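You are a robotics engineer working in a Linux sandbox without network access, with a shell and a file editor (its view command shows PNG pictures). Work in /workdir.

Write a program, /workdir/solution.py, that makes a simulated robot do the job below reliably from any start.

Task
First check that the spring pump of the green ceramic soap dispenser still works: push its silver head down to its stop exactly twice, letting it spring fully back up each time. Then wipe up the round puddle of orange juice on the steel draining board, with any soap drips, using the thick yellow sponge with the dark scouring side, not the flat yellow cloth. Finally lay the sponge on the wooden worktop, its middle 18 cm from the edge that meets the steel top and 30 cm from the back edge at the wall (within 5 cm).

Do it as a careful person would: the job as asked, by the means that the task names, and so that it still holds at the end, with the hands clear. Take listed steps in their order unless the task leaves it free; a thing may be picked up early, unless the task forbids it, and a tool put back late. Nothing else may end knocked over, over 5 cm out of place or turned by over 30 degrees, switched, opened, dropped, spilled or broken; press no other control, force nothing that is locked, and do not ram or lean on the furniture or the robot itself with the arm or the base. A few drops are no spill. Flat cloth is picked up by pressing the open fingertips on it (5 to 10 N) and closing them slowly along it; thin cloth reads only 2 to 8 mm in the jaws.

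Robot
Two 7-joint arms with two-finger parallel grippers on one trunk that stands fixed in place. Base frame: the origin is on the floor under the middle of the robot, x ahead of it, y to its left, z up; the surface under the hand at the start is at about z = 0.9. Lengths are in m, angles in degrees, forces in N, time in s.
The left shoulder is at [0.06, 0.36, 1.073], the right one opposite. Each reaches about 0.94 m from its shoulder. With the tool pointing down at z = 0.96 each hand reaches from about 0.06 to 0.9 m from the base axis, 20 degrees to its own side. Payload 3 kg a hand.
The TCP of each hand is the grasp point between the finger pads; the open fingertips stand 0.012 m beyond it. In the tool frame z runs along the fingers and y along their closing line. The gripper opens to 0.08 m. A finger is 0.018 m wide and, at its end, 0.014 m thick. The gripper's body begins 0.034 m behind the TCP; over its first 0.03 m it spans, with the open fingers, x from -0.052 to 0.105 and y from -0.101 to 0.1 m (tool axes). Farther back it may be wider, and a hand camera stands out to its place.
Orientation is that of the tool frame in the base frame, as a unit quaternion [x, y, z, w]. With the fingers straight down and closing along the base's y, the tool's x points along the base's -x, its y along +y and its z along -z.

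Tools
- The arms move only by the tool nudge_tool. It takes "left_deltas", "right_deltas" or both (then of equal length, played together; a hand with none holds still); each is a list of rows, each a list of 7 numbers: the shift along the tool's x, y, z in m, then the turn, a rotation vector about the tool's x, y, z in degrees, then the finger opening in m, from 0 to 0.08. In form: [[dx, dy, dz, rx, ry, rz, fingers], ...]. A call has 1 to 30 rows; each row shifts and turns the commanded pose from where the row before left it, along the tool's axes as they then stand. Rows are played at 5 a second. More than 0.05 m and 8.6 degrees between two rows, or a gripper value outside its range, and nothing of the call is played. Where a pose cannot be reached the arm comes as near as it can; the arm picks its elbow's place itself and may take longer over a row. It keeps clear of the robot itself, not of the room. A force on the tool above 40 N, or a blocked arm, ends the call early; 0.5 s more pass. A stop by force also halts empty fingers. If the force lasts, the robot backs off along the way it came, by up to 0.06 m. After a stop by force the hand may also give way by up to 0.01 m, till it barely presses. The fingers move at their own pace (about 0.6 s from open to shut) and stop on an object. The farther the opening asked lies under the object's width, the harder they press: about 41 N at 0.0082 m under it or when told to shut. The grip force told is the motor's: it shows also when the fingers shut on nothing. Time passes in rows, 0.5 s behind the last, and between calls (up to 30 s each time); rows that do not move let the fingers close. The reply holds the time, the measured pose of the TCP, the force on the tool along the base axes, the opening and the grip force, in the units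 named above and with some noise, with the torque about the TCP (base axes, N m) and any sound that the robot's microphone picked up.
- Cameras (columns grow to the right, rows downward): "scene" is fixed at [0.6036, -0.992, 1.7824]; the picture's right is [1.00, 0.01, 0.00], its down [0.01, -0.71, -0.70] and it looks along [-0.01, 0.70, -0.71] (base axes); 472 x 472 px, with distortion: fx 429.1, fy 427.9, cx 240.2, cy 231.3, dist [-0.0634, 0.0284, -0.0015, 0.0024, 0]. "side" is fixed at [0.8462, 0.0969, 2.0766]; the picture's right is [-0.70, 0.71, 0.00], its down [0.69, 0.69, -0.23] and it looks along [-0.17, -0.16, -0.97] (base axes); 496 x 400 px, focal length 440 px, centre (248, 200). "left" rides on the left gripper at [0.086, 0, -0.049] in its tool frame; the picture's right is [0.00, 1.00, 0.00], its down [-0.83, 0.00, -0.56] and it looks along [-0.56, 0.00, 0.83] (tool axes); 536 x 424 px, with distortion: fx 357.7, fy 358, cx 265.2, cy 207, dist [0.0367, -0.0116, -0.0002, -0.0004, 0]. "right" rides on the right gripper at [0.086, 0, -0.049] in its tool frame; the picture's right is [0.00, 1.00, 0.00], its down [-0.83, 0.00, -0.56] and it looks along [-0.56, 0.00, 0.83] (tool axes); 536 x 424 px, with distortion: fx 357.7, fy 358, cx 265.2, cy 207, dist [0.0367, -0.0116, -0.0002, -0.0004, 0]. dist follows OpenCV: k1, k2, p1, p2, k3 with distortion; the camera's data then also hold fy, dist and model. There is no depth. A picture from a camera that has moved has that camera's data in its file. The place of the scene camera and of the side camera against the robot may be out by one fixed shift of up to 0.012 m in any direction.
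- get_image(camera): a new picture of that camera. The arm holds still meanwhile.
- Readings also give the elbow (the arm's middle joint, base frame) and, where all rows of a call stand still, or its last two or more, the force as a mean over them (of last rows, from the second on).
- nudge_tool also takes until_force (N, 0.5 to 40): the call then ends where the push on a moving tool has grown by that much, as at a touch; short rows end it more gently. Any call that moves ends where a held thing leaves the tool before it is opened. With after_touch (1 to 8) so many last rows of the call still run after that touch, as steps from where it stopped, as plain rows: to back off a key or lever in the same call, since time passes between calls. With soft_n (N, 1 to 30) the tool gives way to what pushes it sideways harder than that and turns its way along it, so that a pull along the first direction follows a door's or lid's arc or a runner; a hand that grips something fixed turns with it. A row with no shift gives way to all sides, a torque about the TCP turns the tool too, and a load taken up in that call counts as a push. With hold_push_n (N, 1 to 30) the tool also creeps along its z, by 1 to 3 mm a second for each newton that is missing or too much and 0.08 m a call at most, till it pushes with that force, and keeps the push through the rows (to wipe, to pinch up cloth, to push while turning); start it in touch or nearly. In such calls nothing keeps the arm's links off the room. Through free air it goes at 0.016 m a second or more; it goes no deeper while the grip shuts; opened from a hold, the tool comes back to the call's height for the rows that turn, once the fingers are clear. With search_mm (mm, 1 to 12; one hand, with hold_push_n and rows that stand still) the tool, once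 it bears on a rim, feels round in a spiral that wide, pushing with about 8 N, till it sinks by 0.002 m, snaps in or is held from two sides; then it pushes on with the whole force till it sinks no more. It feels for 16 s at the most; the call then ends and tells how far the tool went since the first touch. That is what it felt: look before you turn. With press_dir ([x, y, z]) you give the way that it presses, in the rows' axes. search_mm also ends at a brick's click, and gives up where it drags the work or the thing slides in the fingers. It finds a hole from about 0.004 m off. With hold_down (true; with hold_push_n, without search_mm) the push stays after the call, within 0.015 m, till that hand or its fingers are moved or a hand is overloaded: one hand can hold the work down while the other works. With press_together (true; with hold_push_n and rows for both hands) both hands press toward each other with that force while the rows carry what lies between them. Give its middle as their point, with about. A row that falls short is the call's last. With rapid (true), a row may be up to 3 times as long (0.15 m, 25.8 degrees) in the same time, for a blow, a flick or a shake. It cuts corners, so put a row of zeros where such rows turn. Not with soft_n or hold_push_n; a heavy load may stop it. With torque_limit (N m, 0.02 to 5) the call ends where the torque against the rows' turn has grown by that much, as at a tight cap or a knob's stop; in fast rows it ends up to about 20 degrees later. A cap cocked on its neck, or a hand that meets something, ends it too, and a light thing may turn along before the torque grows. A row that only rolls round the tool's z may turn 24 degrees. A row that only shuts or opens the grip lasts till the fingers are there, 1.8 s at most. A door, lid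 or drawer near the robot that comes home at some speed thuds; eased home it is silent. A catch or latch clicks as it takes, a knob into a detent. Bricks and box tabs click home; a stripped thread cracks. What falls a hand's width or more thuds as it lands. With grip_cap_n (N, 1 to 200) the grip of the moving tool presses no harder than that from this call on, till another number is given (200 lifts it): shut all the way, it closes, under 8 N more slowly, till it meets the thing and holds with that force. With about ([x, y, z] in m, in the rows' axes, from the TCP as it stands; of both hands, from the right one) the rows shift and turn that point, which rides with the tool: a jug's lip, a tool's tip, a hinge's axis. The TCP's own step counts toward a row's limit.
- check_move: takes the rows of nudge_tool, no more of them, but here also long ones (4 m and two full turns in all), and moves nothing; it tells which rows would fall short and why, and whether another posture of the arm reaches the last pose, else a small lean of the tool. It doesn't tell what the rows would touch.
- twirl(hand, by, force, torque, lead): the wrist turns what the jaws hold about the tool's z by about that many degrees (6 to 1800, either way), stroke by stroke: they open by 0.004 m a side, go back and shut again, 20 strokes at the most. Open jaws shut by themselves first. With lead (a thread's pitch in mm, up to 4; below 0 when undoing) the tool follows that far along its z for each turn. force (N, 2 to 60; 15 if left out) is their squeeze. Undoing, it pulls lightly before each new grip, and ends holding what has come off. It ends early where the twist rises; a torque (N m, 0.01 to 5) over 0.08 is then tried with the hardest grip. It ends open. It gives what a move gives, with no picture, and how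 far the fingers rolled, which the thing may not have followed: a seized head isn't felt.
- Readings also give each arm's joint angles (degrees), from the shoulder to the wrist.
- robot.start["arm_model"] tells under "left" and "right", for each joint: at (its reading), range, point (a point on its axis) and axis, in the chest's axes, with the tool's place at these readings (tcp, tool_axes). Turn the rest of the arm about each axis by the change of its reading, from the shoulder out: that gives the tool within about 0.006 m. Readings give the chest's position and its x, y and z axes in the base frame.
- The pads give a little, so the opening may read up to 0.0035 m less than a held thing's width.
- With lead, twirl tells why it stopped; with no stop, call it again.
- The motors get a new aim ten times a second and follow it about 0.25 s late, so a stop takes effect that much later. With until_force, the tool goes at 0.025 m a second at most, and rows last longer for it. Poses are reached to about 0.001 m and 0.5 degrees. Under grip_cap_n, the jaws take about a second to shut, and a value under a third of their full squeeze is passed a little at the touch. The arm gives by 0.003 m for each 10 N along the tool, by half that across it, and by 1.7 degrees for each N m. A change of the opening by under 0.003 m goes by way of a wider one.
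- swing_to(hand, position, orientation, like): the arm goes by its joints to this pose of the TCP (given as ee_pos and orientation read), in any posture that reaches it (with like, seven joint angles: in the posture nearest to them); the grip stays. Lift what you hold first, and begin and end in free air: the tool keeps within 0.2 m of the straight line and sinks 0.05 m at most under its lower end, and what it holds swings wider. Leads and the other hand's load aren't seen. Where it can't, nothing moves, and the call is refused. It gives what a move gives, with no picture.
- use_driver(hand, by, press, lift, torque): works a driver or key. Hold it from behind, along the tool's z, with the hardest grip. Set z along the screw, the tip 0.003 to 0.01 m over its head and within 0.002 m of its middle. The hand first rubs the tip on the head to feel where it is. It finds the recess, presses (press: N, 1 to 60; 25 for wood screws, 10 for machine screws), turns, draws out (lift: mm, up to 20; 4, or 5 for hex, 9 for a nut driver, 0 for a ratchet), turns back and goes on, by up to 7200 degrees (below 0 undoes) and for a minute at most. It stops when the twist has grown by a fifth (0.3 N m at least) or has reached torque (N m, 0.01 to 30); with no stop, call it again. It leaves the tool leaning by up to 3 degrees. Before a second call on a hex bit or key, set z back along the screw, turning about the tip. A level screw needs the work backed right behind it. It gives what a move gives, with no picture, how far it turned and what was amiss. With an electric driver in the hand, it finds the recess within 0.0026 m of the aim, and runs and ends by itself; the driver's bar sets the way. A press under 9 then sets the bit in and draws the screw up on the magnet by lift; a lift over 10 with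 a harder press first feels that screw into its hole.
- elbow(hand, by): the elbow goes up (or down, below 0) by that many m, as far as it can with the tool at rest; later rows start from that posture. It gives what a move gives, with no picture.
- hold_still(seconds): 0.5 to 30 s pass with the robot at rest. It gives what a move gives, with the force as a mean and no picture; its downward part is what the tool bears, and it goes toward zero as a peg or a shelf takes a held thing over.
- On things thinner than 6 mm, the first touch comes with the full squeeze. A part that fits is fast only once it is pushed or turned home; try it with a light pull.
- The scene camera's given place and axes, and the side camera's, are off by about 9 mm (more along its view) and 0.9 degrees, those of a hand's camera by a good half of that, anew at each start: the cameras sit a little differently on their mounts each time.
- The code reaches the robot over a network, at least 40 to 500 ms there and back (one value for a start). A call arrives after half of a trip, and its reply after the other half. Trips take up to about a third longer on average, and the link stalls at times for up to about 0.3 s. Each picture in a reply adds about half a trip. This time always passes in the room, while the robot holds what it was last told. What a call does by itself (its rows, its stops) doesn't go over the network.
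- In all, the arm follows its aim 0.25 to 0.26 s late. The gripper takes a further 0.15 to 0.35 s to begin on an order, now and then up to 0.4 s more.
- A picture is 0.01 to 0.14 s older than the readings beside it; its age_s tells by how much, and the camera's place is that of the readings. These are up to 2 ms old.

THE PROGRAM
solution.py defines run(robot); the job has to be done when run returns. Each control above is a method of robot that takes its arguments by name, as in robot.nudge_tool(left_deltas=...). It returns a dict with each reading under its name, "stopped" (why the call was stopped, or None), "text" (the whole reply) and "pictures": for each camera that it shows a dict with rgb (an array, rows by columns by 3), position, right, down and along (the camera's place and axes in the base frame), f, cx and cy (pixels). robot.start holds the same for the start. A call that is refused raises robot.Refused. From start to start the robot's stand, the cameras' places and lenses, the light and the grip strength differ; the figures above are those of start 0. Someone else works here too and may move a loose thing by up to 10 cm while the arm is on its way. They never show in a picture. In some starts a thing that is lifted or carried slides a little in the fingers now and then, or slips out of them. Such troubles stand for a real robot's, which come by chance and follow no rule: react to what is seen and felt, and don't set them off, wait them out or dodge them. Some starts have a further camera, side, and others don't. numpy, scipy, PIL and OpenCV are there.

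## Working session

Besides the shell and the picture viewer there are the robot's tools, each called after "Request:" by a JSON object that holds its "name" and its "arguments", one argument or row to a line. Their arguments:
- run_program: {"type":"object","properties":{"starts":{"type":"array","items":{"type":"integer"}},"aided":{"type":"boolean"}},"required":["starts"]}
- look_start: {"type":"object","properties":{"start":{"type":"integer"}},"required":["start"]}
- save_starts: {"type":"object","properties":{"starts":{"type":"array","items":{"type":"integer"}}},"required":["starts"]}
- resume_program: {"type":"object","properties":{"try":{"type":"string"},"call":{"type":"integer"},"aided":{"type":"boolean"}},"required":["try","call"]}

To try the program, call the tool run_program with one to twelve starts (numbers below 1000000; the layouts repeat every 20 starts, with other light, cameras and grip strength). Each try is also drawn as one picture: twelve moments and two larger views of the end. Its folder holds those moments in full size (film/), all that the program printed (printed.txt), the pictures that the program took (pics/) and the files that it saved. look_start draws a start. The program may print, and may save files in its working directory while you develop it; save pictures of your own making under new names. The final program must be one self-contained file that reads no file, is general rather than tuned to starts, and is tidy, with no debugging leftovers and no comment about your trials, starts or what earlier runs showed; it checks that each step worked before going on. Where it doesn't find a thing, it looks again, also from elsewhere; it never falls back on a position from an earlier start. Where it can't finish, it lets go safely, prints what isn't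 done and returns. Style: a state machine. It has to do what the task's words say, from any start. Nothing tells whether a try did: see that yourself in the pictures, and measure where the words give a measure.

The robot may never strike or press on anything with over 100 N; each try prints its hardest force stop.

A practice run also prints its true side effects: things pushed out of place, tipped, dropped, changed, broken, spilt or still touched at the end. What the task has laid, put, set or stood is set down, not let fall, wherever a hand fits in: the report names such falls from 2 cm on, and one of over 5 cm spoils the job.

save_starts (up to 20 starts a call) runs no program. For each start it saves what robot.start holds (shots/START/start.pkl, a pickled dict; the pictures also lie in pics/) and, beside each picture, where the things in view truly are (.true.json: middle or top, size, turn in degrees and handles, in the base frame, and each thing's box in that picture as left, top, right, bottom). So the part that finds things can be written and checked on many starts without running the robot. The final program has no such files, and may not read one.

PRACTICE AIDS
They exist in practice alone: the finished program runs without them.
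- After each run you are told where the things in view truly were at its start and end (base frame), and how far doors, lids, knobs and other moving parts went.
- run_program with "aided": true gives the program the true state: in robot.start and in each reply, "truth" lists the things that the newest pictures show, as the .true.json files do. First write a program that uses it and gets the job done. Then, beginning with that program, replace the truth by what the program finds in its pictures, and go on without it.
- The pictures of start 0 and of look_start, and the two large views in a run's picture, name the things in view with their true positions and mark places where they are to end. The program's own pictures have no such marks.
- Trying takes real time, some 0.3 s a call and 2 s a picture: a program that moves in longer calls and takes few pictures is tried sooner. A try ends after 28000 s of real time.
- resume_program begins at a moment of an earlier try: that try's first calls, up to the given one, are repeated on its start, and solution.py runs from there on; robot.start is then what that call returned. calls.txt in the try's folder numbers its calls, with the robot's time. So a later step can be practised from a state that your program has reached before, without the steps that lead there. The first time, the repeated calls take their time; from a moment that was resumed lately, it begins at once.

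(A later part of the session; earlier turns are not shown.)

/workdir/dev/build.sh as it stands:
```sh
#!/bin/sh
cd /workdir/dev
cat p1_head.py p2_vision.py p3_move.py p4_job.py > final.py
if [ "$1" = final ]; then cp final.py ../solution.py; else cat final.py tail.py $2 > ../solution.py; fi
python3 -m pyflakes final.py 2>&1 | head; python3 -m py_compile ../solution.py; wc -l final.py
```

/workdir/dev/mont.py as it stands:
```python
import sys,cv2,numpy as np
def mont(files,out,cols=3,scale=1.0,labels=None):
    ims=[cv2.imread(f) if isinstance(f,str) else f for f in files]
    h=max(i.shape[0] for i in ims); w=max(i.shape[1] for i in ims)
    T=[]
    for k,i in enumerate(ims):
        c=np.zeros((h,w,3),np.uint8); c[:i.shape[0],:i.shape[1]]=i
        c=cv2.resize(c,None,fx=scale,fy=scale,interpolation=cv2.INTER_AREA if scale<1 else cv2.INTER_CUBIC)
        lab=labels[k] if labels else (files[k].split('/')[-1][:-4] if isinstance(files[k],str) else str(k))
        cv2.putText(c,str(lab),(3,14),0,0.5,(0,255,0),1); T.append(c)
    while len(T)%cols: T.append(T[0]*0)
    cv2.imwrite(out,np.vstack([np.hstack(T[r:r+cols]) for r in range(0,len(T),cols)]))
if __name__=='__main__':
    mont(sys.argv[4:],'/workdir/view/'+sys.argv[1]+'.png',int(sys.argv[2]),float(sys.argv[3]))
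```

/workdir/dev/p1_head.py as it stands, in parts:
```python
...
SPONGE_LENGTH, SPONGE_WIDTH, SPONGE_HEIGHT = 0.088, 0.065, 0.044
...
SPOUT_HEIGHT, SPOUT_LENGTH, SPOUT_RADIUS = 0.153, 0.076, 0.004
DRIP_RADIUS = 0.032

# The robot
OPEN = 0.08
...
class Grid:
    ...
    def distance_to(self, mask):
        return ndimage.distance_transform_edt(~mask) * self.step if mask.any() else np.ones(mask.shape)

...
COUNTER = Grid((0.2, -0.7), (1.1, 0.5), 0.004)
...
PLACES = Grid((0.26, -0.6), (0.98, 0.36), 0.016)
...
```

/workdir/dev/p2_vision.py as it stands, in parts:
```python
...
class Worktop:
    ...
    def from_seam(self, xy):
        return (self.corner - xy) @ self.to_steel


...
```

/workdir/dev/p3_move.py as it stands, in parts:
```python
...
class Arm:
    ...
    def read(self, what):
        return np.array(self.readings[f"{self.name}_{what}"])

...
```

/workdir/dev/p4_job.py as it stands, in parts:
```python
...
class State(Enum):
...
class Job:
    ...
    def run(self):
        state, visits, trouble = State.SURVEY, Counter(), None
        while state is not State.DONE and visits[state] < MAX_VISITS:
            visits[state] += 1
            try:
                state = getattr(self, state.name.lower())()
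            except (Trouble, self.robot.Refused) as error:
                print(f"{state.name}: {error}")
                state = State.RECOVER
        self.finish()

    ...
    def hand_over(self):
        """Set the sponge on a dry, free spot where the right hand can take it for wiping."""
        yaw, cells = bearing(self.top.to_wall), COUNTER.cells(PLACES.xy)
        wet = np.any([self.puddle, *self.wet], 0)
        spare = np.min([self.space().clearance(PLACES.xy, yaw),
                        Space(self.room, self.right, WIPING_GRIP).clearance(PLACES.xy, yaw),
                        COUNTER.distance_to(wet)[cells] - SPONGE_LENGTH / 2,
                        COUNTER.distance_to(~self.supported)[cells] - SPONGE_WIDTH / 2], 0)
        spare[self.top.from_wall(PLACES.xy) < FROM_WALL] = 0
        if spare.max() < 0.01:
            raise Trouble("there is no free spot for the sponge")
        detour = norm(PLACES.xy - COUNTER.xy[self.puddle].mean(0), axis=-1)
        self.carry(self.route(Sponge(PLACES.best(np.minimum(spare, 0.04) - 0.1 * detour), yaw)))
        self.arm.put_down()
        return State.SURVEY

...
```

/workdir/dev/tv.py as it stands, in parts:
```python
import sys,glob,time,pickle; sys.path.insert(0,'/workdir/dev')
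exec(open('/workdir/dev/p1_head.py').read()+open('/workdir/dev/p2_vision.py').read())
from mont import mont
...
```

View /workdir/view/m.png

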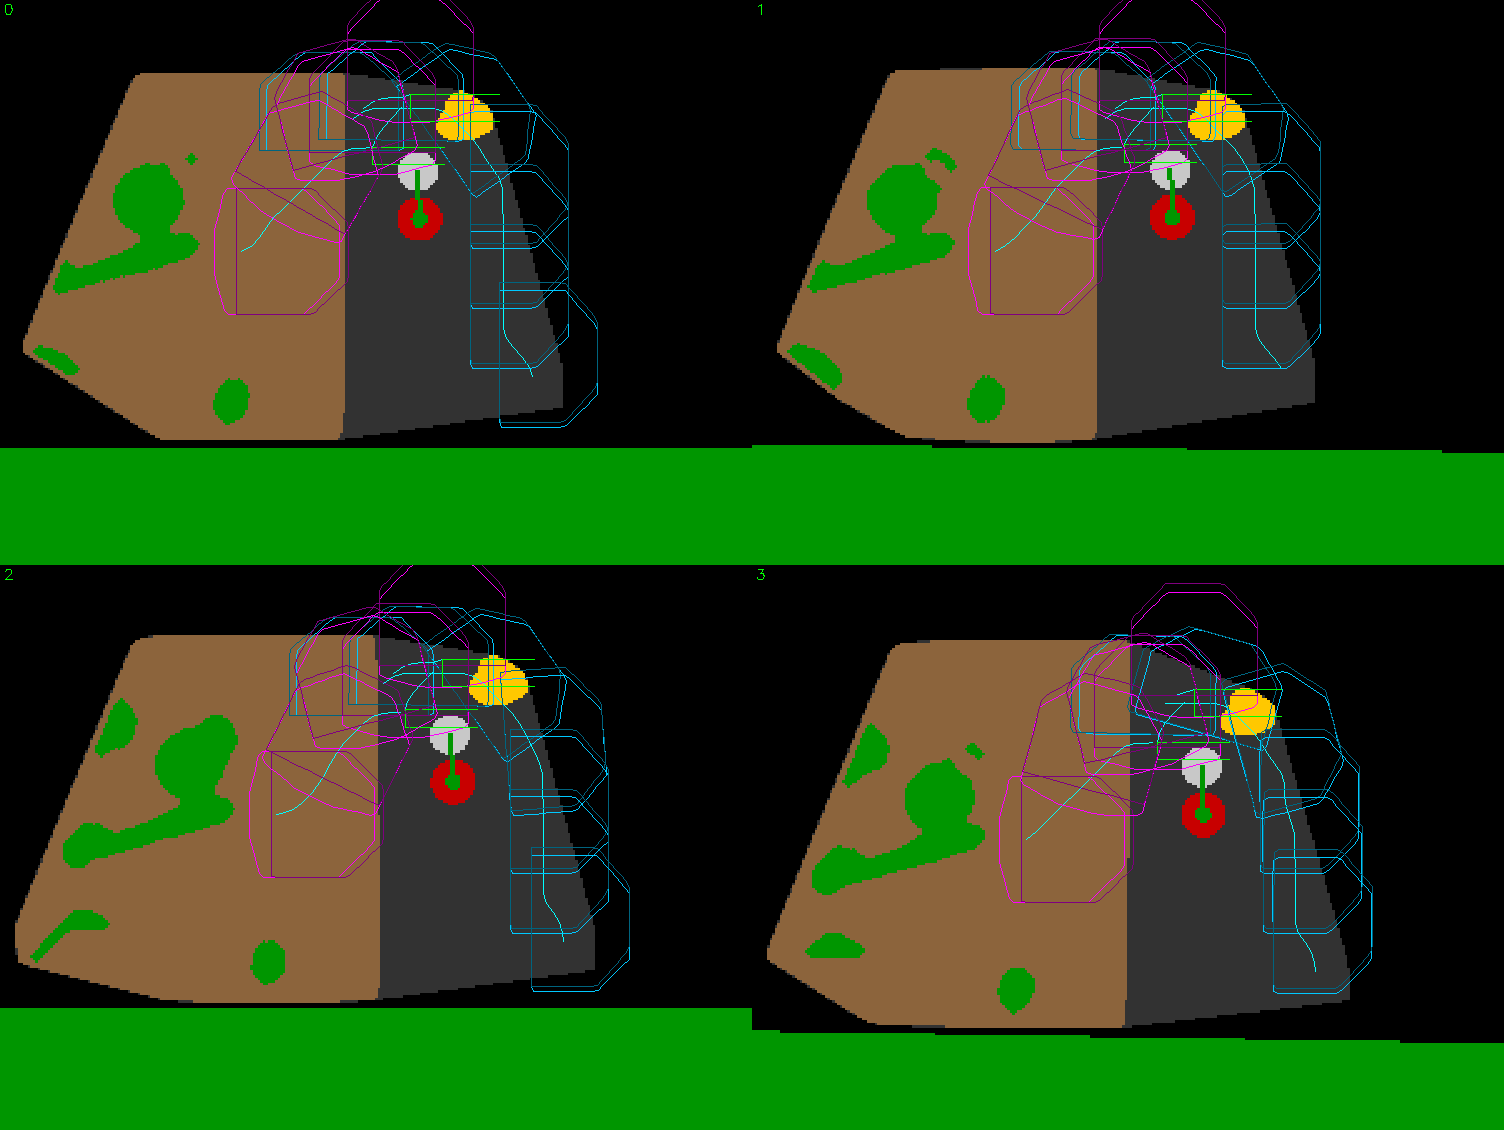

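```bash
cd /workdir; python3 - <<'E'
s=open('dev/p4_job.py').read()
s=s.replace('''                        COUNTER.distance_to(wet)[cells] - SPONGE_LENGTH / 2,
''','''                        COUNTER.distance_to(wet)[cells] - SPONGE_LENGTH / 2,
                        np.abs(self.top.from_seam(PLACES.xy) + RIM_WIDTH / 2) - RIM_WIDTH / 2,
''').replace("state, visits, trouble = State.SURVEY, Counter(), None","state, visits = State.SURVEY, Counter()")
open('dev/p4_job.py','w').write(s)
s=open('dev/p1_head.py').read()
s=s.replace("DRIP_RADIUS = 0.032\n","DRIP_RADIUS = 0.032\nRIM_WIDTH = 0.035\n")
open('dev/p1_head.py','w').write(s)
E
dev/build.sh dev
```

```text
python3.13: No module named pyflakes
962 final.py
```

Request:
{"name": "run_program", "arguments": {
  "starts": [11,12,13,14],
  "aided": true
}}

```text
start 11: the program ran to its end; ended at 338 s after 163 calls; force stops 0; side effects: none; picture: runs/006_start11/film.png
truly, at the start (base frame, m): soap pump middle [0.53, 0.02, 1.053], slid to -0.0 (shut 0.0, open 0.016); scouring sponge middle [0.807, 0.203, 0.924]; narrow wooden worktop top [0.57, -0.43, 0.9], turned -90.0 degrees; tap spout middle [0.698, 0.548, 1.173], turned to 35.1 degrees (shut 35.0, open -45.0); bottle cap middle [0.813, 0.514, 1.07], turned -43.0 degrees; tumbler middle [0.47, -0.36, 0.946], turned -90.0 degrees; soap dispenser middle [0.545, 0.02, 0.96], turned -90.0 degrees; bottle cap middle [0.845, 0.574, 1.064], turned -52.0 degrees; dish soap bottle middle [0.813, 0.514, 0.987], turned -43.0 degrees; sponge cloth middle [0.747, 0.179, 0.899]; tap lever middle [0.74, 0.637, 1.007], turned to 0.0 degrees (shut 0.0, open 32.0)
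truly, at the end (base frame, m): soap pump middle [0.53, 0.02, 1.053], slid to -0.0 (shut 0.0, open 0.016); scouring sponge middle [0.593, -0.267, 0.921]; narrow wooden worktop top [0.57, -0.43, 0.9], turned -90.0 degrees; tap spout middle [0.698, 0.548, 1.173], turned to 35.1 degrees (shut 35.0, open -45.0); mug middle [0.43, -0.52, 0.947], turned 150.0 degrees
truly, parts that move: soap pump slides from 0 (shut) to 16 (open) mm: -0 at the start, -0 to 16 on the way, -0 at the end; tap spout turns from 35 (shut) to -45 (open) degrees: 35.1 at the start, 35.1 to 35.1 on the way, 35.1 at the end; tap lever turns from 0 (shut) to 32 (open) degrees: 0 at the start, 0 to 0 on the way, 0 at the end
VERIFY: the sponge does not lie at its place
APPROACH: the sponge is not where it was seen
APPROACH: the sponge is not where it was seen
APPROACH: the sponge is not where it was seen
APPROACH: the sponge is not where it was seen
APPROACH: the sponge is not where it was seen
APPROACH: the sponge is not where it was seen
APPROACH: the sponge is not where it was seen
APPROACH: the sponge is not where it was seen
APPROACH: the sponge is not where it was seen
APPROACH: the sponge is not where it was seen
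Not done: laying the sponge on the worktop

start 12: the program ran to its end; ended at 208 s after 102 calls; force stops 0; side effects: none; picture: runs/006_start12/film.png
truly, at the start (base frame, m): soap pump middle [0.53, -0.03, 1.053], slid to -0.0 (shut 0.0, open 0.016); scouring sponge middle [0.807, 0.153, 0.924]; narrow wooden worktop top [0.57, -0.48, 0.9], turned -90.0 degrees; tap spout middle [0.698, 0.498, 1.173], turned to 35.1 degrees (shut 35.0, open -45.0); tumbler middle [0.47, -0.41, 0.946], turned -90.0 degrees; soap dispenser middle [0.545, -0.03, 0.96], turned -90.0 degrees; sponge cloth middle [0.747, 0.129, 0.899]; bottle cap middle [0.814, 0.463, 1.07], turned -43.0 degrees
truly, at the end (base frame, m): soap pump middle [0.53, -0.03, 1.053], slid to -0.0 (shut 0.0, open 0.016); scouring sponge middle [0.593, -0.312, 0.921]; narrow wooden worktop top [0.57, -0.48, 0.9], turned -90.0 degrees; tap spout middle [0.698, 0.498, 1.173], turned to 35.1 degrees (shut 35.0, open -45.0); mug middle [0.43, -0.57, 0.947], turned 150.0 degrees; tumbler middle [0.47, -0.41, 0.946], turned -90.0 degrees
truly, parts that move: soap pump slides from 0 (shut) to 16 (open) mm: -0 at the start, -0 to 16 on the way, -0 at the end; tap spout turns from 35 (shut) to -45 (open) degrees: 35.1 at the start, 35.1 to 35.1 on the way, 35.1 at the end; tap lever turns from 0 (shut) to 32 (open) degrees: 0 at the start, 0 to 0 on the way, 0 at the end; glass cleaner spray trigger turns from 0 (shut) to 20 (open) degrees: -0 at the start, -0 to -0 on the way, -0 at the end
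SURVEY: the left hand fell short
SURVEY: the left hand fell short
SURVEY: the left hand fell short
SURVEY: the left hand fell short
SURVEY: the left hand fell short
SURVEY: the left hand fell short
SURVEY: the left hand fell short
SURVEY: the left hand fell short
SURVEY: the left hand fell short
SURVEY: the left hand fell short
The sponge lies 0.161 m from the steel and 0.303 m from the wall.
Done.

start 13: the program ran to its end; ended at 320 s after 161 calls; force stops 0; side effects: none; picture: runs/006_start13/film.png
truly, at the start (base frame, m): soap pump middle [0.53, 0.02, 1.053], slid to -0.0 (shut 0.0, open 0.016); scouring sponge middle [0.807, 0.203, 0.924]; narrow wooden worktop top [0.57, -0.43, 0.9], turned -90.0 degrees; soap dispenser middle [0.545, 0.02, 0.96], turned -90.0 degrees; sponge cloth middle [0.747, 0.179, 0.899]; tap spout middle [0.698, 0.548, 1.173], turned to 35.1 degrees (shut 35.0, open -45.0); tumbler middle [0.47, -0.36, 0.946], turned -90.0 degrees; bottle cap middle [0.813, 0.514, 1.07], turned -43.0 degrees
truly, at the end (base frame, m): soap pump middle [0.53, 0.02, 1.053], slid to -0.0 (shut 0.0, open 0.016); scouring sponge middle [0.607, -0.257, 0.921]; narrow wooden worktop top [0.57, -0.43, 0.9], turned -90.0 degrees; tap spout middle [0.698, 0.548, 1.173], turned to 35.1 degrees (shut 35.0, open -45.0); mug middle [0.43, -0.52, 0.947], turned 150.0 degrees
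truly, parts that move: soap pump slides from 0 (shut) to 16 (open) mm: -0 at the start, -0 to 16 on the way, -0 at the end; tap spout turns from 35 (shut) to -45 (open) degrees: 35.1 at the start, 35.1 to 35.1 on the way, 35.1 at the end; glass cleaner spray trigger turns from 0 (shut) to 20 (open) degrees: -0 at the start, -0 to -0 on the way, -0 at the end
APPROACH: the sponge is not where it was seen
APPROACH: the sponge is not where it was seen
APPROACH: the sponge is not where it was seen
APPROACH: the sponge is not where it was seen
APPROACH: the sponge is not where it was seen
APPROACH: the sponge is not where it was seen
APPROACH: the sponge is not where it was seen
APPROACH: the sponge is not where it was seen
APPROACH: the sponge is not where it was seen
APPROACH: the sponge is not where it was seen
VERIFY: the sponge does not lie at its place
Not done: laying the sponge on the worktop

start 14: the program ran to its end; ended at 210 s after 96 calls; force stops 0; side effects: none; picture: runs/006_start14/film.png
truly, at the start (base frame, m): soap pump middle [0.53, -0.03, 1.053], slid to -0.0 (shut 0.0, open 0.016); scouring sponge middle [0.807, 0.153, 0.924]; narrow wooden worktop top [0.57, -0.48, 0.9], turned -90.0 degrees; glass cleaner spray trigger middle [0.818, -0.578, 1.125], turned to -0.0 degrees (shut 0.0, open 20.0); tumbler middle [0.47, -0.41, 0.946], turned -90.0 degrees; tap spout middle [0.698, 0.498, 1.173], turned to 35.1 degrees (shut 35.0, open -45.0); soap dispenser middle [0.545, -0.03, 0.96], turned -90.0 degrees; dish brush middle [0.61, -0.51, 0.92], turned -78.0 degrees; sink plug middle [0.825, -0.325, 0.915], turned -90.0 degrees; glass cleaner spray middle [0.8, -0.61, 1.035], turned -120.0 degrees; mug middle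 [0.43, -0.57, 0.947], turned 150.0 degrees; sponge cloth middle [0.747, 0.129, 0.899]
truly, at the end (base frame, m): soap pump middle [0.529, -0.03, 1.053], slid to -0.0 (shut 0.0, open 0.016); scouring sponge middle [0.586, -0.314, 0.921]; narrow wooden worktop top [0.57, -0.48, 0.9], turned -90.0 degrees; tap spout middle [0.698, 0.498, 1.173], turned to 35.1 degrees (shut 35.0, open -45.0); mug middle [0.43, -0.57, 0.947], turned 150.0 degrees; tumbler middle [0.47, -0.41, 0.946], turned -90.0 degrees
truly, parts that move: soap pump slides from 0 (shut) to 16 (open) mm: -0 at the start, -0 to 16 on the way, -0 at the end; glass cleaner spray trigger turns from 0 (shut) to 20 (open) degrees: -0 at the start, -0 to -0 on the way, -0 at the end; tap spout turns from 35 (shut) to -45 (open) degrees: 35.1 at the start, 35.1 to 35.1 on the way, 35.1 at the end; tap lever turns from 0 (shut) to 32 (open) degrees: 0 at the start, 0 to 0 on the way, 0 at the end
The sponge lies 0.160 m from the steel and 0.300 m from the wall.
Done.
```

```bash
cd /workdir; cut -c1-175 runs/006_start14/log.txt | grep -v 'truth soap disp\|truth tumbler' | sed 's/\[\[.*//' | head -200
```

```text
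SURVEY
  t2.9 r 7  [0.3592, -0.1779, 1.3298] F [0.0, 0.3, -0.1] g 0.0801 0.0 J [11, -34, 12, 112, 7, 101, 23] 
      truth soap pump ([0.53, -0.03, 1.053], -0.0, None) 
      truth scouring sponge ([0.807, 0.153, 0.924], None, 0.945) 
  t4.4 l 4  [0.3592, 0.1827, 1.3292] F [0.3, 0.4, 0.7] g 0.08 0.1 J [18, -34, 8, 112, 4, 101, 26] 
  look left 1
  look right 2
  = cpu 1.2 Dispenser(xy=array([ 0.545, -0.03 ]), spout=np.float64(182.0)) Sponge(xy=array([0.802, 0.156]), yaw=90.0) [ 0.586 -0.334]
AIM
  t8.5 l 7  [0.3218, 0.4587, 1.3516] F [0.5, 0.2, -0.2] g 0.08 0.1 J [13, -45, -17, 114, -12, 110, -3] 
  t10.8 r 8  [0.5443, -0.0322, 1.1122] F [-0.7, -0.4, -0.3] g 0.0001 33.4 J [12, 6, 23, 106, -2, 69, 36] 
  look right 3
  = cpu 0.1 Dispenser(xy=array([ 0.544, -0.031]), spout=np.float64(180.0))  
FEEL
  t12.9 r 4  [0.5445, -0.0309, 1.0855] F [-0.2, -0.6, -0.3] g 0.0001 33.7 J [12, 6, 23, 109, -3, 64, 36] 
  t14.6 r 1  [0.5439, -0.0305, 1.0822] F [0.2, 0.9, -0.2] g 0.0001 33.8 J [12, 6, 23, 110, -2, 64, 36] 
  t17.7 r 21 ['until_force'] [0.5451, -0.0301, 1.0743] F [-0.1, -0.1, 1.1] g 0.0001 33.6 J [12, 7, 23, 110, -3, 63, 36] stopped in row 12 (right hand): the force on the tool c
  = cpu 0.0   
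PUSH
  look right 4
  t19.6 r 4  [0.5449, -0.0302, 1.0726] F [1.02, 1.56, 4.68] g 0.0001 33.3 J [12, 7, 23, 110, -3, 63, 36] 
      truth soap pump ([0.529, -0.03, 1.051], 0.0016, None) 
  t21.2 r 4  [0.5452, -0.0302, 1.0687] F [0.91, 1.44, 6.61] g 0.0001 33.5 J [12, 7, 23, 111, -3, 63, 36] 
      truth soap pump ([0.53, -0.03, 1.047], 0.0056, None) 
  t22.7 r 4  [0.5448, -0.0301, 1.0659] F [2.2, 1.21, 8.39] g 0.0001 33.6 J [12, 7, 23, 111, -3, 62, 36] 
      truth soap pump ([0.529, -0.03, 1.044], 0.0084, None) 
  t24.3 r 4  [0.544, -0.0303, 1.0637] F [2.91, 0.29, 9.21] g 0.0001 33.1 J [12, 7, 23, 111, -3, 62, 37] 
      truth soap pump ([0.529, -0.03, 1.042], 0.0108, None) 
  t25.8 r 4  [0.5448, -0.0302, 1.0609] F [1.91, 0.32, 10.58] g 0.0001 32.7 J [12, 8, 23, 111, -3, 61, 37] 
      truth soap pump ([0.529, -0.03, 1.04], 0.0132, None) 
  t27.4 r 4  [0.5449, -0.0303, 1.0583] F [1.01, -0.33, 12.09] g 0.0001 33.3 J [12, 8, 23, 112, -3, 61, 37] 
      truth soap pump ([0.529, -0.03, 1.037], 0.016, None) 
  t28.9 r 4  [0.5449, -0.0302, 1.0582] F [-0.28, -1.55, 19.99] g 0.0001 33.6 J [12, 8, 23, 112, -4, 61, 37] 
  t31.1 r 7  [0.544, -0.0316, 1.0775] F [-0.5, -0.4, -0.2] g 0.0001 33.6 J [12, 7, 23, 110, -3, 64, 36] 
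      truth soap pump ([0.529, -0.03, 1.053], -0.0, None) 
  t32.4 r 3  [0.5436, -0.0304, 1.09] F [0.4, 0.4, -0.6] g 0.0001 33.5 J [12, 6, 23, 108, -2, 66, 36] 
  = cpu 0.1   
FEEL
  t33.4 r 1  [0.5447, -0.0313, 1.0816] F [0.3, -0.1, -0.1] g 0.0001 33.7 J [12, 7, 23, 109, -3, 65, 36] 
  t37.0 r 20 ['until_force'] [0.5441, -0.0308, 1.0742] F [0.4, -0.3, 1.0] g 0.0001 32.5 J [12, 7, 23, 110, -3, 64, 36] stopped in row 14 (right hand): the force on the tool ch
  = cpu 0.0   
PUSH
  look right 5
  t38.9 r 4  [0.5433, -0.031, 1.073] F [2.0, 0.48, 4.57] g 0.0001 33.1 J [12, 7, 23, 110, -3, 63, 36] 
      truth soap pump ([0.529, -0.03, 1.051], 0.0014, None) 
  t40.5 r 4  [0.5437, -0.0309, 1.0697] F [1.96, 0.22, 6.07] g 0.0001 33.4 J [12, 7, 23, 111, -3, 63, 37] 
      truth soap pump ([0.529, -0.03, 1.048], 0.0046, None) 
  t42.0 r 4  [0.5439, -0.0307, 1.0659] F [1.16, -1.69, 8.09] g 0.0001 33.3 J [13, 7, 23, 111, -4, 62, 37] 
      truth soap pump ([0.529, -0.03, 1.044], 0.0083, None) 
  t43.5 r 4  [0.5438, -0.0308, 1.0625] F [0.73, -1.73, 9.66] g 0.0001 33.4 J [13, 7, 23, 111, -4, 62, 37] 
      truth soap pump ([0.529, -0.03, 1.041], 0.0116, None) 
  t45.2 r 4  [0.5441, -0.0309, 1.0599] F [-1.81, -1.79, 10.57] g 0.0001 33.1 J [13, 8, 23, 111, -4, 62, 37] 
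      truth soap pump ([0.529, -0.03, 1.038], 0.0143, None) 
  t46.8 r 4  [0.5438, -0.0305, 1.0581] F [-1.17, -3.46, 14.99] g 0.0001 33.3 J [13, 8, 23, 112, -4, 61, 37] 
      truth soap pump ([0.529, -0.03, 1.037], 0.016, None) 
  t48.3 r 4  [0.5439, -0.0303, 1.0581] F [-2.8, -4.36, 20.22] g 0.0001 32.8 J [13, 8, 23, 112, -4, 61, 37] 
      truth soap pump ([0.53, -0.03, 1.037], 0.016, None) 
  t50.5 r 7  [0.5434, -0.0316, 1.0794] F [0.2, -1.2, -0.3] g 0.0001 33.5 J [12, 6, 23, 110, -3, 64, 36] 
      truth soap pump ([0.529, -0.03, 1.053], -0.0, None) 
  = cpu 0.1   
FEEL
  t51.5 r 1  [0.5449, -0.0309, 1.0813] F [-0.6, 0.0, 0.0] g 0.0001 33.3 J [12, 7, 22, 109, -3, 65, 36] 
  t54.1 r 20 ['until_force'] [0.5448, -0.0313, 1.0742] F [-0.9, -0.1, 0.5] g 0.0001 33.5 J [12, 7, 22, 110, -3, 64, 36] stopped in row 9 (right hand): the force on the tool ch
  t55.2 r 2  [0.5442, -0.0297, 1.1148] F [0.4, 0.5, 0.9] g 0.0001 33.5 J [13, 6, 23, 105, -2, 70, 36] 
  t57.9 r 5  [0.5443, -0.0298, 1.1145] F [-0.08, 0.1, -0.11] g 0.0795 0.2 J [13, 6, 23, 105, -2, 70, 36] 
  = cpu 0.0   
APPROACH
  t61.0 r 12  [0.3194, -0.4581, 1.3503] F [-0.3, -0.2, 0.0] g 0.0795 0.0 J [0, -44, -10, 115, -8, 108, -10] 
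  t65.2 l 13  [0.7341, 0.1577, 1.1164] F [-0.5, -0.6, 0.6] g 0.08 0.0 J [31, 17, -15, 96, -2, 49, -72] 
  look left 6
  = cpu 0.5  Sponge(xy=array([0.8088, 0.1522]), yaw=91.10170614719391) 
GRASP
  t68.8 l 7  [0.7854, 0.1495, 0.9884] F [-0.5, -0.3, -0.9] g 0.08 0.0 J [30, 33, -15, 91, 3, 37, -73] 
  t69.8 l 1  [0.7867, 0.152, 0.9908] F [0.0, 0.2, -0.1] g 0.08 0.1 J [29, 33, -15, 90, 3, 38, -73] 
  look left 7
  t73.8 l 12 ['until_force'] [0.8079, 0.1528, 0.935] F [-0.3, 0.1, 0.6] g 0.08 0.0 J [27, 41, -14, 86, 4, 35, -73] 
  t77.2 l 5  [0.8075, 0.1525, 0.9355] F [-0.37, 0.01, 1.85] g 0.0289 12.7 J [27, 41, -14, 86, 4, 34, -73] 
      truth scouring sponge ([0.812, 0.153, 0.924], None, 0.948) 
  t78.8 l 4  [0.8076, 0.1521, 0.9527] F [0.4, -0.2, -0.4] g 0.0289 12.4 J [27, 39, -14, 86, 4, 36, -73] 
      truth scouring sponge ([0.813, 0.153, 0.939], None, 0.965) 
  = cpu 0.5   
HAND_OVER
  t86.5 l 30  [0.3834, 0.015, 0.9562] F [-0.6, 0.1, 0.0] g 0.0289 12.5 J [58, 2, -6, 134, -21, 56, 40] 
      truth scouring sponge ([0.385, 0.02, 0.942], None, 0.968) 
  t89.0 l 9  [0.388, -0.0891, 0.9549] F [0.3, 1.3, 0.4] g 0.0289 12.8 J [64, 18, -8, 110, -9, 69, 61] 
      truth scouring sponge ([0.388, -0.084, 0.94], None, 0.967) 
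  t89.9 l 1  [0.3874, -0.0904, 0.9536] F [-0.4, 0.1, 0.0] g 0.0289 12.8 J [64, 19, -8, 110, -9, 69, 62] 
      truth scouring sponge ([0.387, -0.085, 0.939], None, 0.966) 
  t93.3 l 18 ['until_force'] [0.3879, -0.0921, 0.9328] F [0.5, 0.3, 2.1] g 0.0289 12.3 J [64, 21, -7, 110, -9, 67, 62] stopped in row 13 (left hand): the force on the tool cha
      truth scouring sponge ([0.388, -0.087, 0.92], None, 0.945) 
  t95.5 l 5  [0.3873, -0.0917, 0.9323] F [-0.1, 0.17, 0.14] g 0.0803 0.2 J [64, 20, -7, 110, -9, 67, 62] 
      truth scouring sponge ([0.387, -0.089, 0.918], None, 0.939) 
  t97.2 l 5  [0.3866, -0.11, 0.9871] F [-1.3, -0.2, 0.2] g 0.0803 0.1 J [64, 19, -6, 104, -8, 75, 62] 
  = cpu 1.0   
SURVEY
  t101.3 l 13  [0.3588, 0.1781, 1.3273] F [-0.2, -1.3, 0.1] g 0.0803 0.1 J [57, -35, -16, 112, -9, 101, 42] 
  t103.5 r 7  [0.3594, -0.1788, 1.3305] F [-0.7, -0.5, -0.5] g 0.0795 0.0 J [4, -34, 17, 111, 9, 102, 20] 
  look left 8
  look right 9
  = cpu 0.8 Dispenser(xy=array([ 0.544, -0.031]), spout=np.float64(180.0)) Sponge(xy=array([ 0.383, -0.082]), yaw=180.0) [ 0.586 -0.334]
APPROACH
  t107.3 l 7  [0.3217, 0.4641, 1.3551] F [-0.7, -0.2, -0.4] g 0.0803 0.1 J [50, -56, -28, 110, -27, 120, 19] 
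  t109.2 r 6  [0.3827, -0.0818, 1.1165] F [-0.2, 0.4, 0.0] g 0.0795 0.2 J [7, -27, 30, 135, 14, 69, 29] 
  look right 10
  = cpu 0.5  Sponge(xy=array([ 0.3855, -0.0895]), yaw=180.0) 
GRASP
  t112.8 r 10  [0.354, -0.0882, 0.9829] F [0.4, 0.0, 0.1] g 0.0795 0.0 J [4, -33, 50, 163, 16, 25, 38] 
  t113.7 r 1  [0.354, -0.0903, 0.9849] F [0.7, -0.2, -0.2] g 0.0795 0.0 J [4, -34, 49, 163, 16, 26, 38] 
  look right 11
  t117.7 r 12 ['until_force'] [0.3792, -0.0894, 0.9308] F [0.5, -0.7, -0.3] g 0.0795 0.0 J [-13, -22, 63, 162, 7, 13, 44] 
  t120.9 r 5  [0.3797, -0.089, 0.9314] F [0.0, -0.15, 2.28] g 0.0286 12.1 J [-13, -22, 62, 163, 8, 13, 43] 
      truth scouring sponge ([0.387, -0.089, 0.919], None, 0.941) 
  t122.4 r 4  [0.3787, -0.0901, 0.9494] F [-0.8, -0.8, 0.8] g 0.0284 12.2 J [-7, -24, 57, 162, 10, 16, 41] 
      truth scouring sponge ([0.387, -0.09, 0.935], None, 0.958) 
  = cpu 0.5   
WIPE
  t125.3 r 3  [0.3347, -0.0447, 0.9472] F [-0.6, 0.0, 0.0] g 0.0284 12.5 J [-4, -27, 64, 160, 12, 21, 49] 
      truth scouring sponge ([0.342, -0.045, 0.933], None, 0.956) 
  t127.9 r 15 ['until_force'] [0.3347, -0.0442, 0.9332] F [0.4, 0.2, 1.1] g 0.0289 12.4 J [-8, -25, 68, 161, 10, 18, 51] stopped in row 9 (right hand): the force on the tool c
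      truth scouring sponge ([0.343, -0.044, 0.92], None, 0.942) 
  t129.4 r 4 ['hold_push_n'] [0.335, -0.0444, 0.9315] F [0.1, -0.16, 2.81] g 0.0289 13.0 J [-8, -25, 68, 161, 10, 17, 51] 
      truth scouring sponge ([0.343, -0.044, 0.919], None, 0.941) 
  t133.8 r 18 ['hold_push_n'] [0.3347, 0.1021, 0.9299] F [-0.23, -1.56, 4.44] g 0.0289 12.5 J [-43, -25, 108, 137, 7, 26, 61] 
      truth scouring sponge ([0.343, 0.101, 0.919], None, 0.941) 
  t138.1 r 18 ['hold_push_n'] [0.3355, -0.0433, 0.929] F [0.05, 1.53, 5.33] g 0.029 12.6 J [-9, -24, 68, 161, 9, 16, 51] 
      truth scouring sponge ([0.343, -0.042, 0.918], None, 0.941) 
  t140.5 r 8 ['hold_push_n'] [0.3775, -0.0451, 0.9289] F [-2.23, 0.05, 5.01] g 0.029 12.6 J [-22, -20, 75, 157, 4, 15, 51] 
      truth scouring sponge ([0.384, -0.045, 0.918], None, 0.94) 
  t144.8 r 18 ['hold_push_n'] [0.3785, 0.1018, 0.9295] F [-0.3, -2.0, 5.05] g 0.0289 12.8 J [-54, -26, 114, 133, 7, 26, 58] 
      truth scouring sponge ([0.386, 0.1, 0.919], None, 0.942) 
  t149.2 r 18 ['hold_push_n'] [0.3787, -0.0433, 0.929] F [-0.03, 2.47, 5.27] g 0.029 12.6 J [-23, -20, 75, 156, 4, 15, 50] 
      truth scouring sponge ([0.387, -0.042, 0.918], None, 0.941) 
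  t151.6 r 8 ['hold_push_n'] [0.3363, -0.0455, 0.9294] F [2.12, 0.18, 4.87] g 0.0289 12.8 J [-9, -24, 68, 161, 10, 16, 50] 
      truth scouring sponge ([0.345, -0.045, 0.919], None, 0.941) 
  t153.1 r 3  [0.3342, -0.046, 0.9466] F [0.3, 1.0, -0.4] g 0.0284 12.4 J [-4, -27, 63, 161, 12, 20, 49] 
      truth scouring sponge ([0.342, -0.046, 0.933], None, 0.955) 
  = cpu 1.7   
WIPE
  t156.4 r 5  [0.4197, -0.0983, 0.9493] F [0.2, 1.2, -0.5] g 0.0284 12.9 J [-17, -20, 60, 158, 4, 15, 40] 
      truth scouring sponge ([0.428, -0.099, 0.935], None, 0.958) 
  t157.3 r 1  [0.4184, -0.1007, 0.9467] F [-0.2, -1.1, -0.3] g 0.0284 11.9 J [-17, -19, 59, 159, 4, 14, 40] 
      truth scouring sponge ([0.427, -0.101, 0.933], None, 0.955) 
  t160.1 r 15 ['until_force'] [0.4186, -0.1017, 0.9328] F [0.0, 0.0, 2.4] g 0.0286 11.9 J [-22, -17, 64, 159, 1, 12, 42] stopped in row 10 (right hand): the force on the tool 
      truth scouring sponge ([0.427, -0.102, 0.92], None, 0.942) 
  t161.6 r 4 ['hold_push_n'] [0.4191, -0.1006, 0.931] F [-0.46, -0.56, 2.7] g 0.0286 13.0 J [-24, -17, 66, 159, 0, 10, 43] 
      truth scouring sponge ([0.427, -0.101, 0.919], None, 0.941) 
  t165.3 r 15 ['hold_push_n'] [0.4191, 0.0139, 0.9297] F [-0.35, -1.74, 4.24] g 0.0286 12.3 J [-52, -18, 103, 144, -2, 18, 56] 
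      truth scouring sponge ([0.427, 0.012, 0.919], None, 0.942) 
  t169.1 r 15 ['hold_push_n'] [0.419, -0.0979, 0.929] F [0.19, 2.16, 5.24] g 0.0286 12.7 J [-25, -17, 67, 159, -1, 10, 44] 
      truth scouring sponge ([0.427, -0.096, 0.919], None, 0.941) 
  t171.2 r 7 ['hold_push_n'] [0.4499, -0.1012, 0.9291] F [-1.75, 0.34, 4.95] g 0.0286 12.4 J [-37, -13, 74, 155, -7, 11, 46] 
      truth scouring sponge ([0.457, -0.101, 0.918], None, 0.94) 
  t175.0 r 15 ['hold_push_n'] [0.4502, 0.0136, 0.9296] F [0.24, -1.97, 4.81] g 0.0286 12.0 J [-65, -18, 112, 140, -2, 18, 53] 
      truth scouring sponge ([0.458, 0.012, 0.919], None, 0.942) 
  t178.7 r 15 ['hold_push_n'] [0.4508, -0.0984, 0.9291] F [-0.05, 1.62, 4.87] g 0.0286 12.5 J [-39, -14, 77, 154, -7, 10, 46] 
      truth scouring sponge ([0.459, -0.097, 0.918], None, 0.941) 
  t180.9 r 7 ['hold_push_n'] [0.4197, -0.1011, 0.9295] F [1.94, 0.34, 4.8] g 0.0286 12.4 J [-24, -17, 66, 159, -1, 11, 44] 
      truth scouring sponge ([0.429, -0.101, 0.919], None, 0.941) 
  t182.2 r 3  [0.4178, -0.0999, 0.9465] F [-0.4, 0.6, -1.1] g 0.0281 12.4 J [-17, -19, 59, 159, 3, 14, 41] 
      truth scouring sponge ([0.426, -0.1, 0.933], None, 0.955) 
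  = cpu 1.6   
WIPE
  = cpu 0.0   
INSPECT
  t185.8 r 10  [0.4947, -0.2139, 0.9496] F [-0.2, 0.4, 0.4] g 0.0281 11.9 J [-34, -15, 56, 156, -7, 14, 45] 
      truth scouring sponge ([0.503, -0.216, 0.936], None, 0.958) 
  t186.8 r 1  [0.4924, -0.2141, 0.9469] F [-0.1, 0.5, 0.0] g 0.0281 12.0 J [-34, -15, 57, 157, -7, 14, 45] 
      truth scouring sponge ([0.5, -0.216, 0.933], None, 0.956) 
  t189.7 l 7  [0.3609, 0.1799, 1.3312] F [-0.3, 0.6, -0.1] g 0.0803 0.2 J [57, -34, -16, 111, -9, 102, 42] 
      truth scouring sponge ([0.5, -0.217, 0.933], None, 0.956) 
  look left 12
  t193.0 l 7  [0.3167, 0.4567, 1.3526] F [0.1, 0.0, 0.0] g 0.0803 0.1 J [49, -57, -27, 112, -26, 120, 20] 
      truth scouring sponge ([0.5, -0.216, 0.933], None, 0.956) 
  = cpu 1.0   
LAY
  t197.2 r 12  [0.5854, -0.3055, 0.9471] F [-0.5, -0.9, -0.3] g 0.0281 11.9 J [-97, -29, 107, 128, 6, 48, 96] 
      truth scouring sponge ([0.585, -0.314, 0.933], None, 0.956) 
  t199.7 r 15 ['until_force'] [0.5862, -0.3062, 0.9356] F [0.7, -0.9, 0.5] g 0.0286 11.7 J [-100, -29, 109, 128, 7, 46, 96] stopped in row 8 (right hand): the force on the too
      truth scouring sponge ([0.586, -0.314, 0.923], None, 0.945) 
  t202.2 r 5  [0.5862, -0.3061, 0.9355] F [-0.01, -0.13, 0.22] g 0.0798 0.0 J [-100, -29, 109, 128, 7, 46, 96] 
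      truth scouring sponge ([0.586, -0.314, 0.921], None, 0.942) 
  t204.0 r 5  [0.5852, -0.2848, 0.9882] F [-0.1, -0.6, 0.3] g 0.0798 0.0 J [-90, -26, 101, 125, 4, 54, 98] 
  = cpu 1.0  Sponge(xy=array([ 0.586, -0.314]), yaw=np.int64(-90)) 
VERIFY
  t206.3 r 7  [0.5852, -0.3142, 1.1442] F [-0.4, -1.3, 0.5] g 0.0798 0.1 J [-62, -14, 62, 114, 13, 73, 85] 
  look right 13
  = cpu 0.3   
RECOVER
  = cpu 0.0   
  t210.1 r 12  [0.3207, -0.4567, 1.3497] F [-0.4, -0.2, -0.8] g 0.0798 0.1 J [-33, -43, 6, 115, 5, 108, -27] 
```

```bash
cd /workdir; grep -n -A22 HAND_OVER runs/006_start12/log.txt | cut -c1-170| sed 's/\[\[.*//' ; grep -B3 '!!' runs/006_start1[13]/log.txt | grep look | head -30 | awk '{print $1,$3,$4}' | tr '\n' ' '
```

```text
82:HAND_OVER
83-  t79.4 l 30  [0.3714, 0.0049, 0.9538] F [0.8, -0.2, -0.9] g 0.0287 11.8 J [57, 3, -4, 132, -18, 59, 49] 
84-      truth scouring sponge ([0.372, 0.011, 0.938], None, 0.964) 
85-  t82.6 l 13  [0.4034, -0.1866, 0.9541] F [-0.7, -0.3, 1.0] g 0.0287 11.8 J [65, 34, -6, 84, -6, 79, 62] 
86-      truth scouring sponge ([0.403, -0.18, 0.938], None, 0.964) 
87-  t85.6 l 19 ['until_force'] [0.4038, -0.1867, 0.9371] F [-0.3, -0.3, 1.3] g 0.0291 12.1 J [65, 36, -6, 85, -6, 77, 63] stopped in row 12 (left hand): the force on the
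88-      truth scouring sponge ([0.403, -0.181, 0.923], None, 0.948) 
89-  t88.0 l 5  [0.4028, -0.1862, 0.9363] F [-0.11, -0.18, 0.28] g 0.0802 0.0 J [65, 35, -6, 86, -7, 77, 63] 
90-      truth scouring sponge ([0.403, -0.182, 0.921], None, 0.942) 
91-  t89.7 l 5  [0.404, -0.2052, 0.9883] F [-0.3, -0.1, -0.1] g 0.0802 0.0 J [65, 36, -5, 76, -6, 85, 62] 
92-  = cpu 1.1   
93-SURVEY
94-  t91.4 l 14  [0.4047, -0.2457, 1.0989] F [0.0, 0.0, -0.1] g 0.0802 0.0 J [65, 56, -4, 26, -6, 116, 60] 
95-  !! Trouble('the left hand fell short')
96-  = cpu 0.0 Dispenser(xy=array([ 0.544, -0.031]), spout=np.float64(182.0)) Sponge(xy=array([0.8054, 0.1516]), yaw=91.59114038944244) [ 0.5952 -0.3272]
97-RECOVER
98-  = cpu 0.0   
99-SURVEY
100-  t92.2 l 12  [0.4037, -0.2459, 1.0988] F [0.0, -0.7, 0.3] g 0.0802 0.0 J [65, 56, -4, 26, -6, 116, 60] 
101-  !! Trouble('the left hand fell short')
102-  = cpu 0.0 Dispenser(xy=array([ 0.544, -0.031]), spout=np.float64(182.0)) Sponge(xy=array([0.8054, 0.1516]), yaw=91.59114038944244) [ 0.5952 -0.3272]
103-RECOVER
104-  = cpu 0.0   
runs/006_start11/log.txt- right 13 runs/006_start11/log.txt- right 16 runs/006_start11/log.txt- right 19 runs/006_start11/log.txt- right 22 runs/006_start11/log.txt- right 25 runs/006_start11/log.txt- right 28 runs/006_start11/log.txt- right 31 runs/006_start11/log.txt- right 34 runs/006_start11/log.txt- right 37 runs/006_start11/log.txt- right 40 runs/006_start11/log.txt- right 43 runs/006_start13/log.txt- right 10 runs/006_start13/log.txt- right 13 runs/006_start13/log.txt- right 16 runs/006_start13/log.txt- right 19 runs/006_start13/log.txt- right 22 runs/006_start13/log.txt- right 25 runs/006_start13/log.txt- right 28 runs/006_start13/log.txt- right 31 runs/006_start13/log.txt- right 34 runs/006_start13/log.txt- right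 37 runs/006_start13/log.txt- right 43 
```

```bash
cd /workdir; python3 dev/mont.py a 4 0.7 runs/006_start11/v{10,13,15}.png runs/006_start13/v{09,10,43}.png runs/006_start14/v{09,10,11,12,13,06}.png; grep -n -A12 'fell short' runs/006_start12/log.txt | tail -14 | cut -c1-150
```

```text
148-  t99.1 l 12  [0.4005, -0.2447, 1.1101] F [0.8, -0.5, -0.1] g 0.0802 0.1 J [65, 55, -5, 26, -6, 117, 60] 
149:  !! Trouble('the left hand fell short')
150-  = cpu 0.0 Dispenser(xy=array([ 0.544, -0.031]), spout=np.float64(182.0)) Sponge(xy=array([0.8054, 0.1516]), yaw=91.59114038944244) [ 0.5952 -0.3
151-RECOVER
152-  = cpu 0.0   
153-SURVEY
154-  t103.3 l 11  [0.3598, 0.1803, 1.3295] F [-0.4, 0.0, 0.7] g 0.0802 0.1 J [64, -36, -20, 111, -12, 103, 44] 
155-  t105.3 r 7  [0.3595, -0.1795, 1.3287] F [-0.3, -0.1, -0.4] g 0.0804 0.0 J [3, -35, 17, 111, 10, 102, 20] 
156-  look left 8
157-  look right 9
158-  = cpu 1.2 Dispenser(xy=array([ 0.544, -0.031]), spout=np.float64(182.0)) Sponge(xy=array([ 0.4015, -0.1825]), yaw=180.0) [ 0.594 -0.33 ]
159-APPROACH
160-  t109.2 l 7  [0.3201, 0.4589, 1.349] F [0.1, -0.6, 0.1] g 0.0802 0.0 J [55, -60, -28, 112, -29, 121, 24] 
161-  t110.9 r 5  [0.4045, -0.1814, 1.1166] F [-1.1, -0.7, -0.2] g 0.0804 0.1 J [4, -32, 20, 141, 11, 70, 17] 
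```

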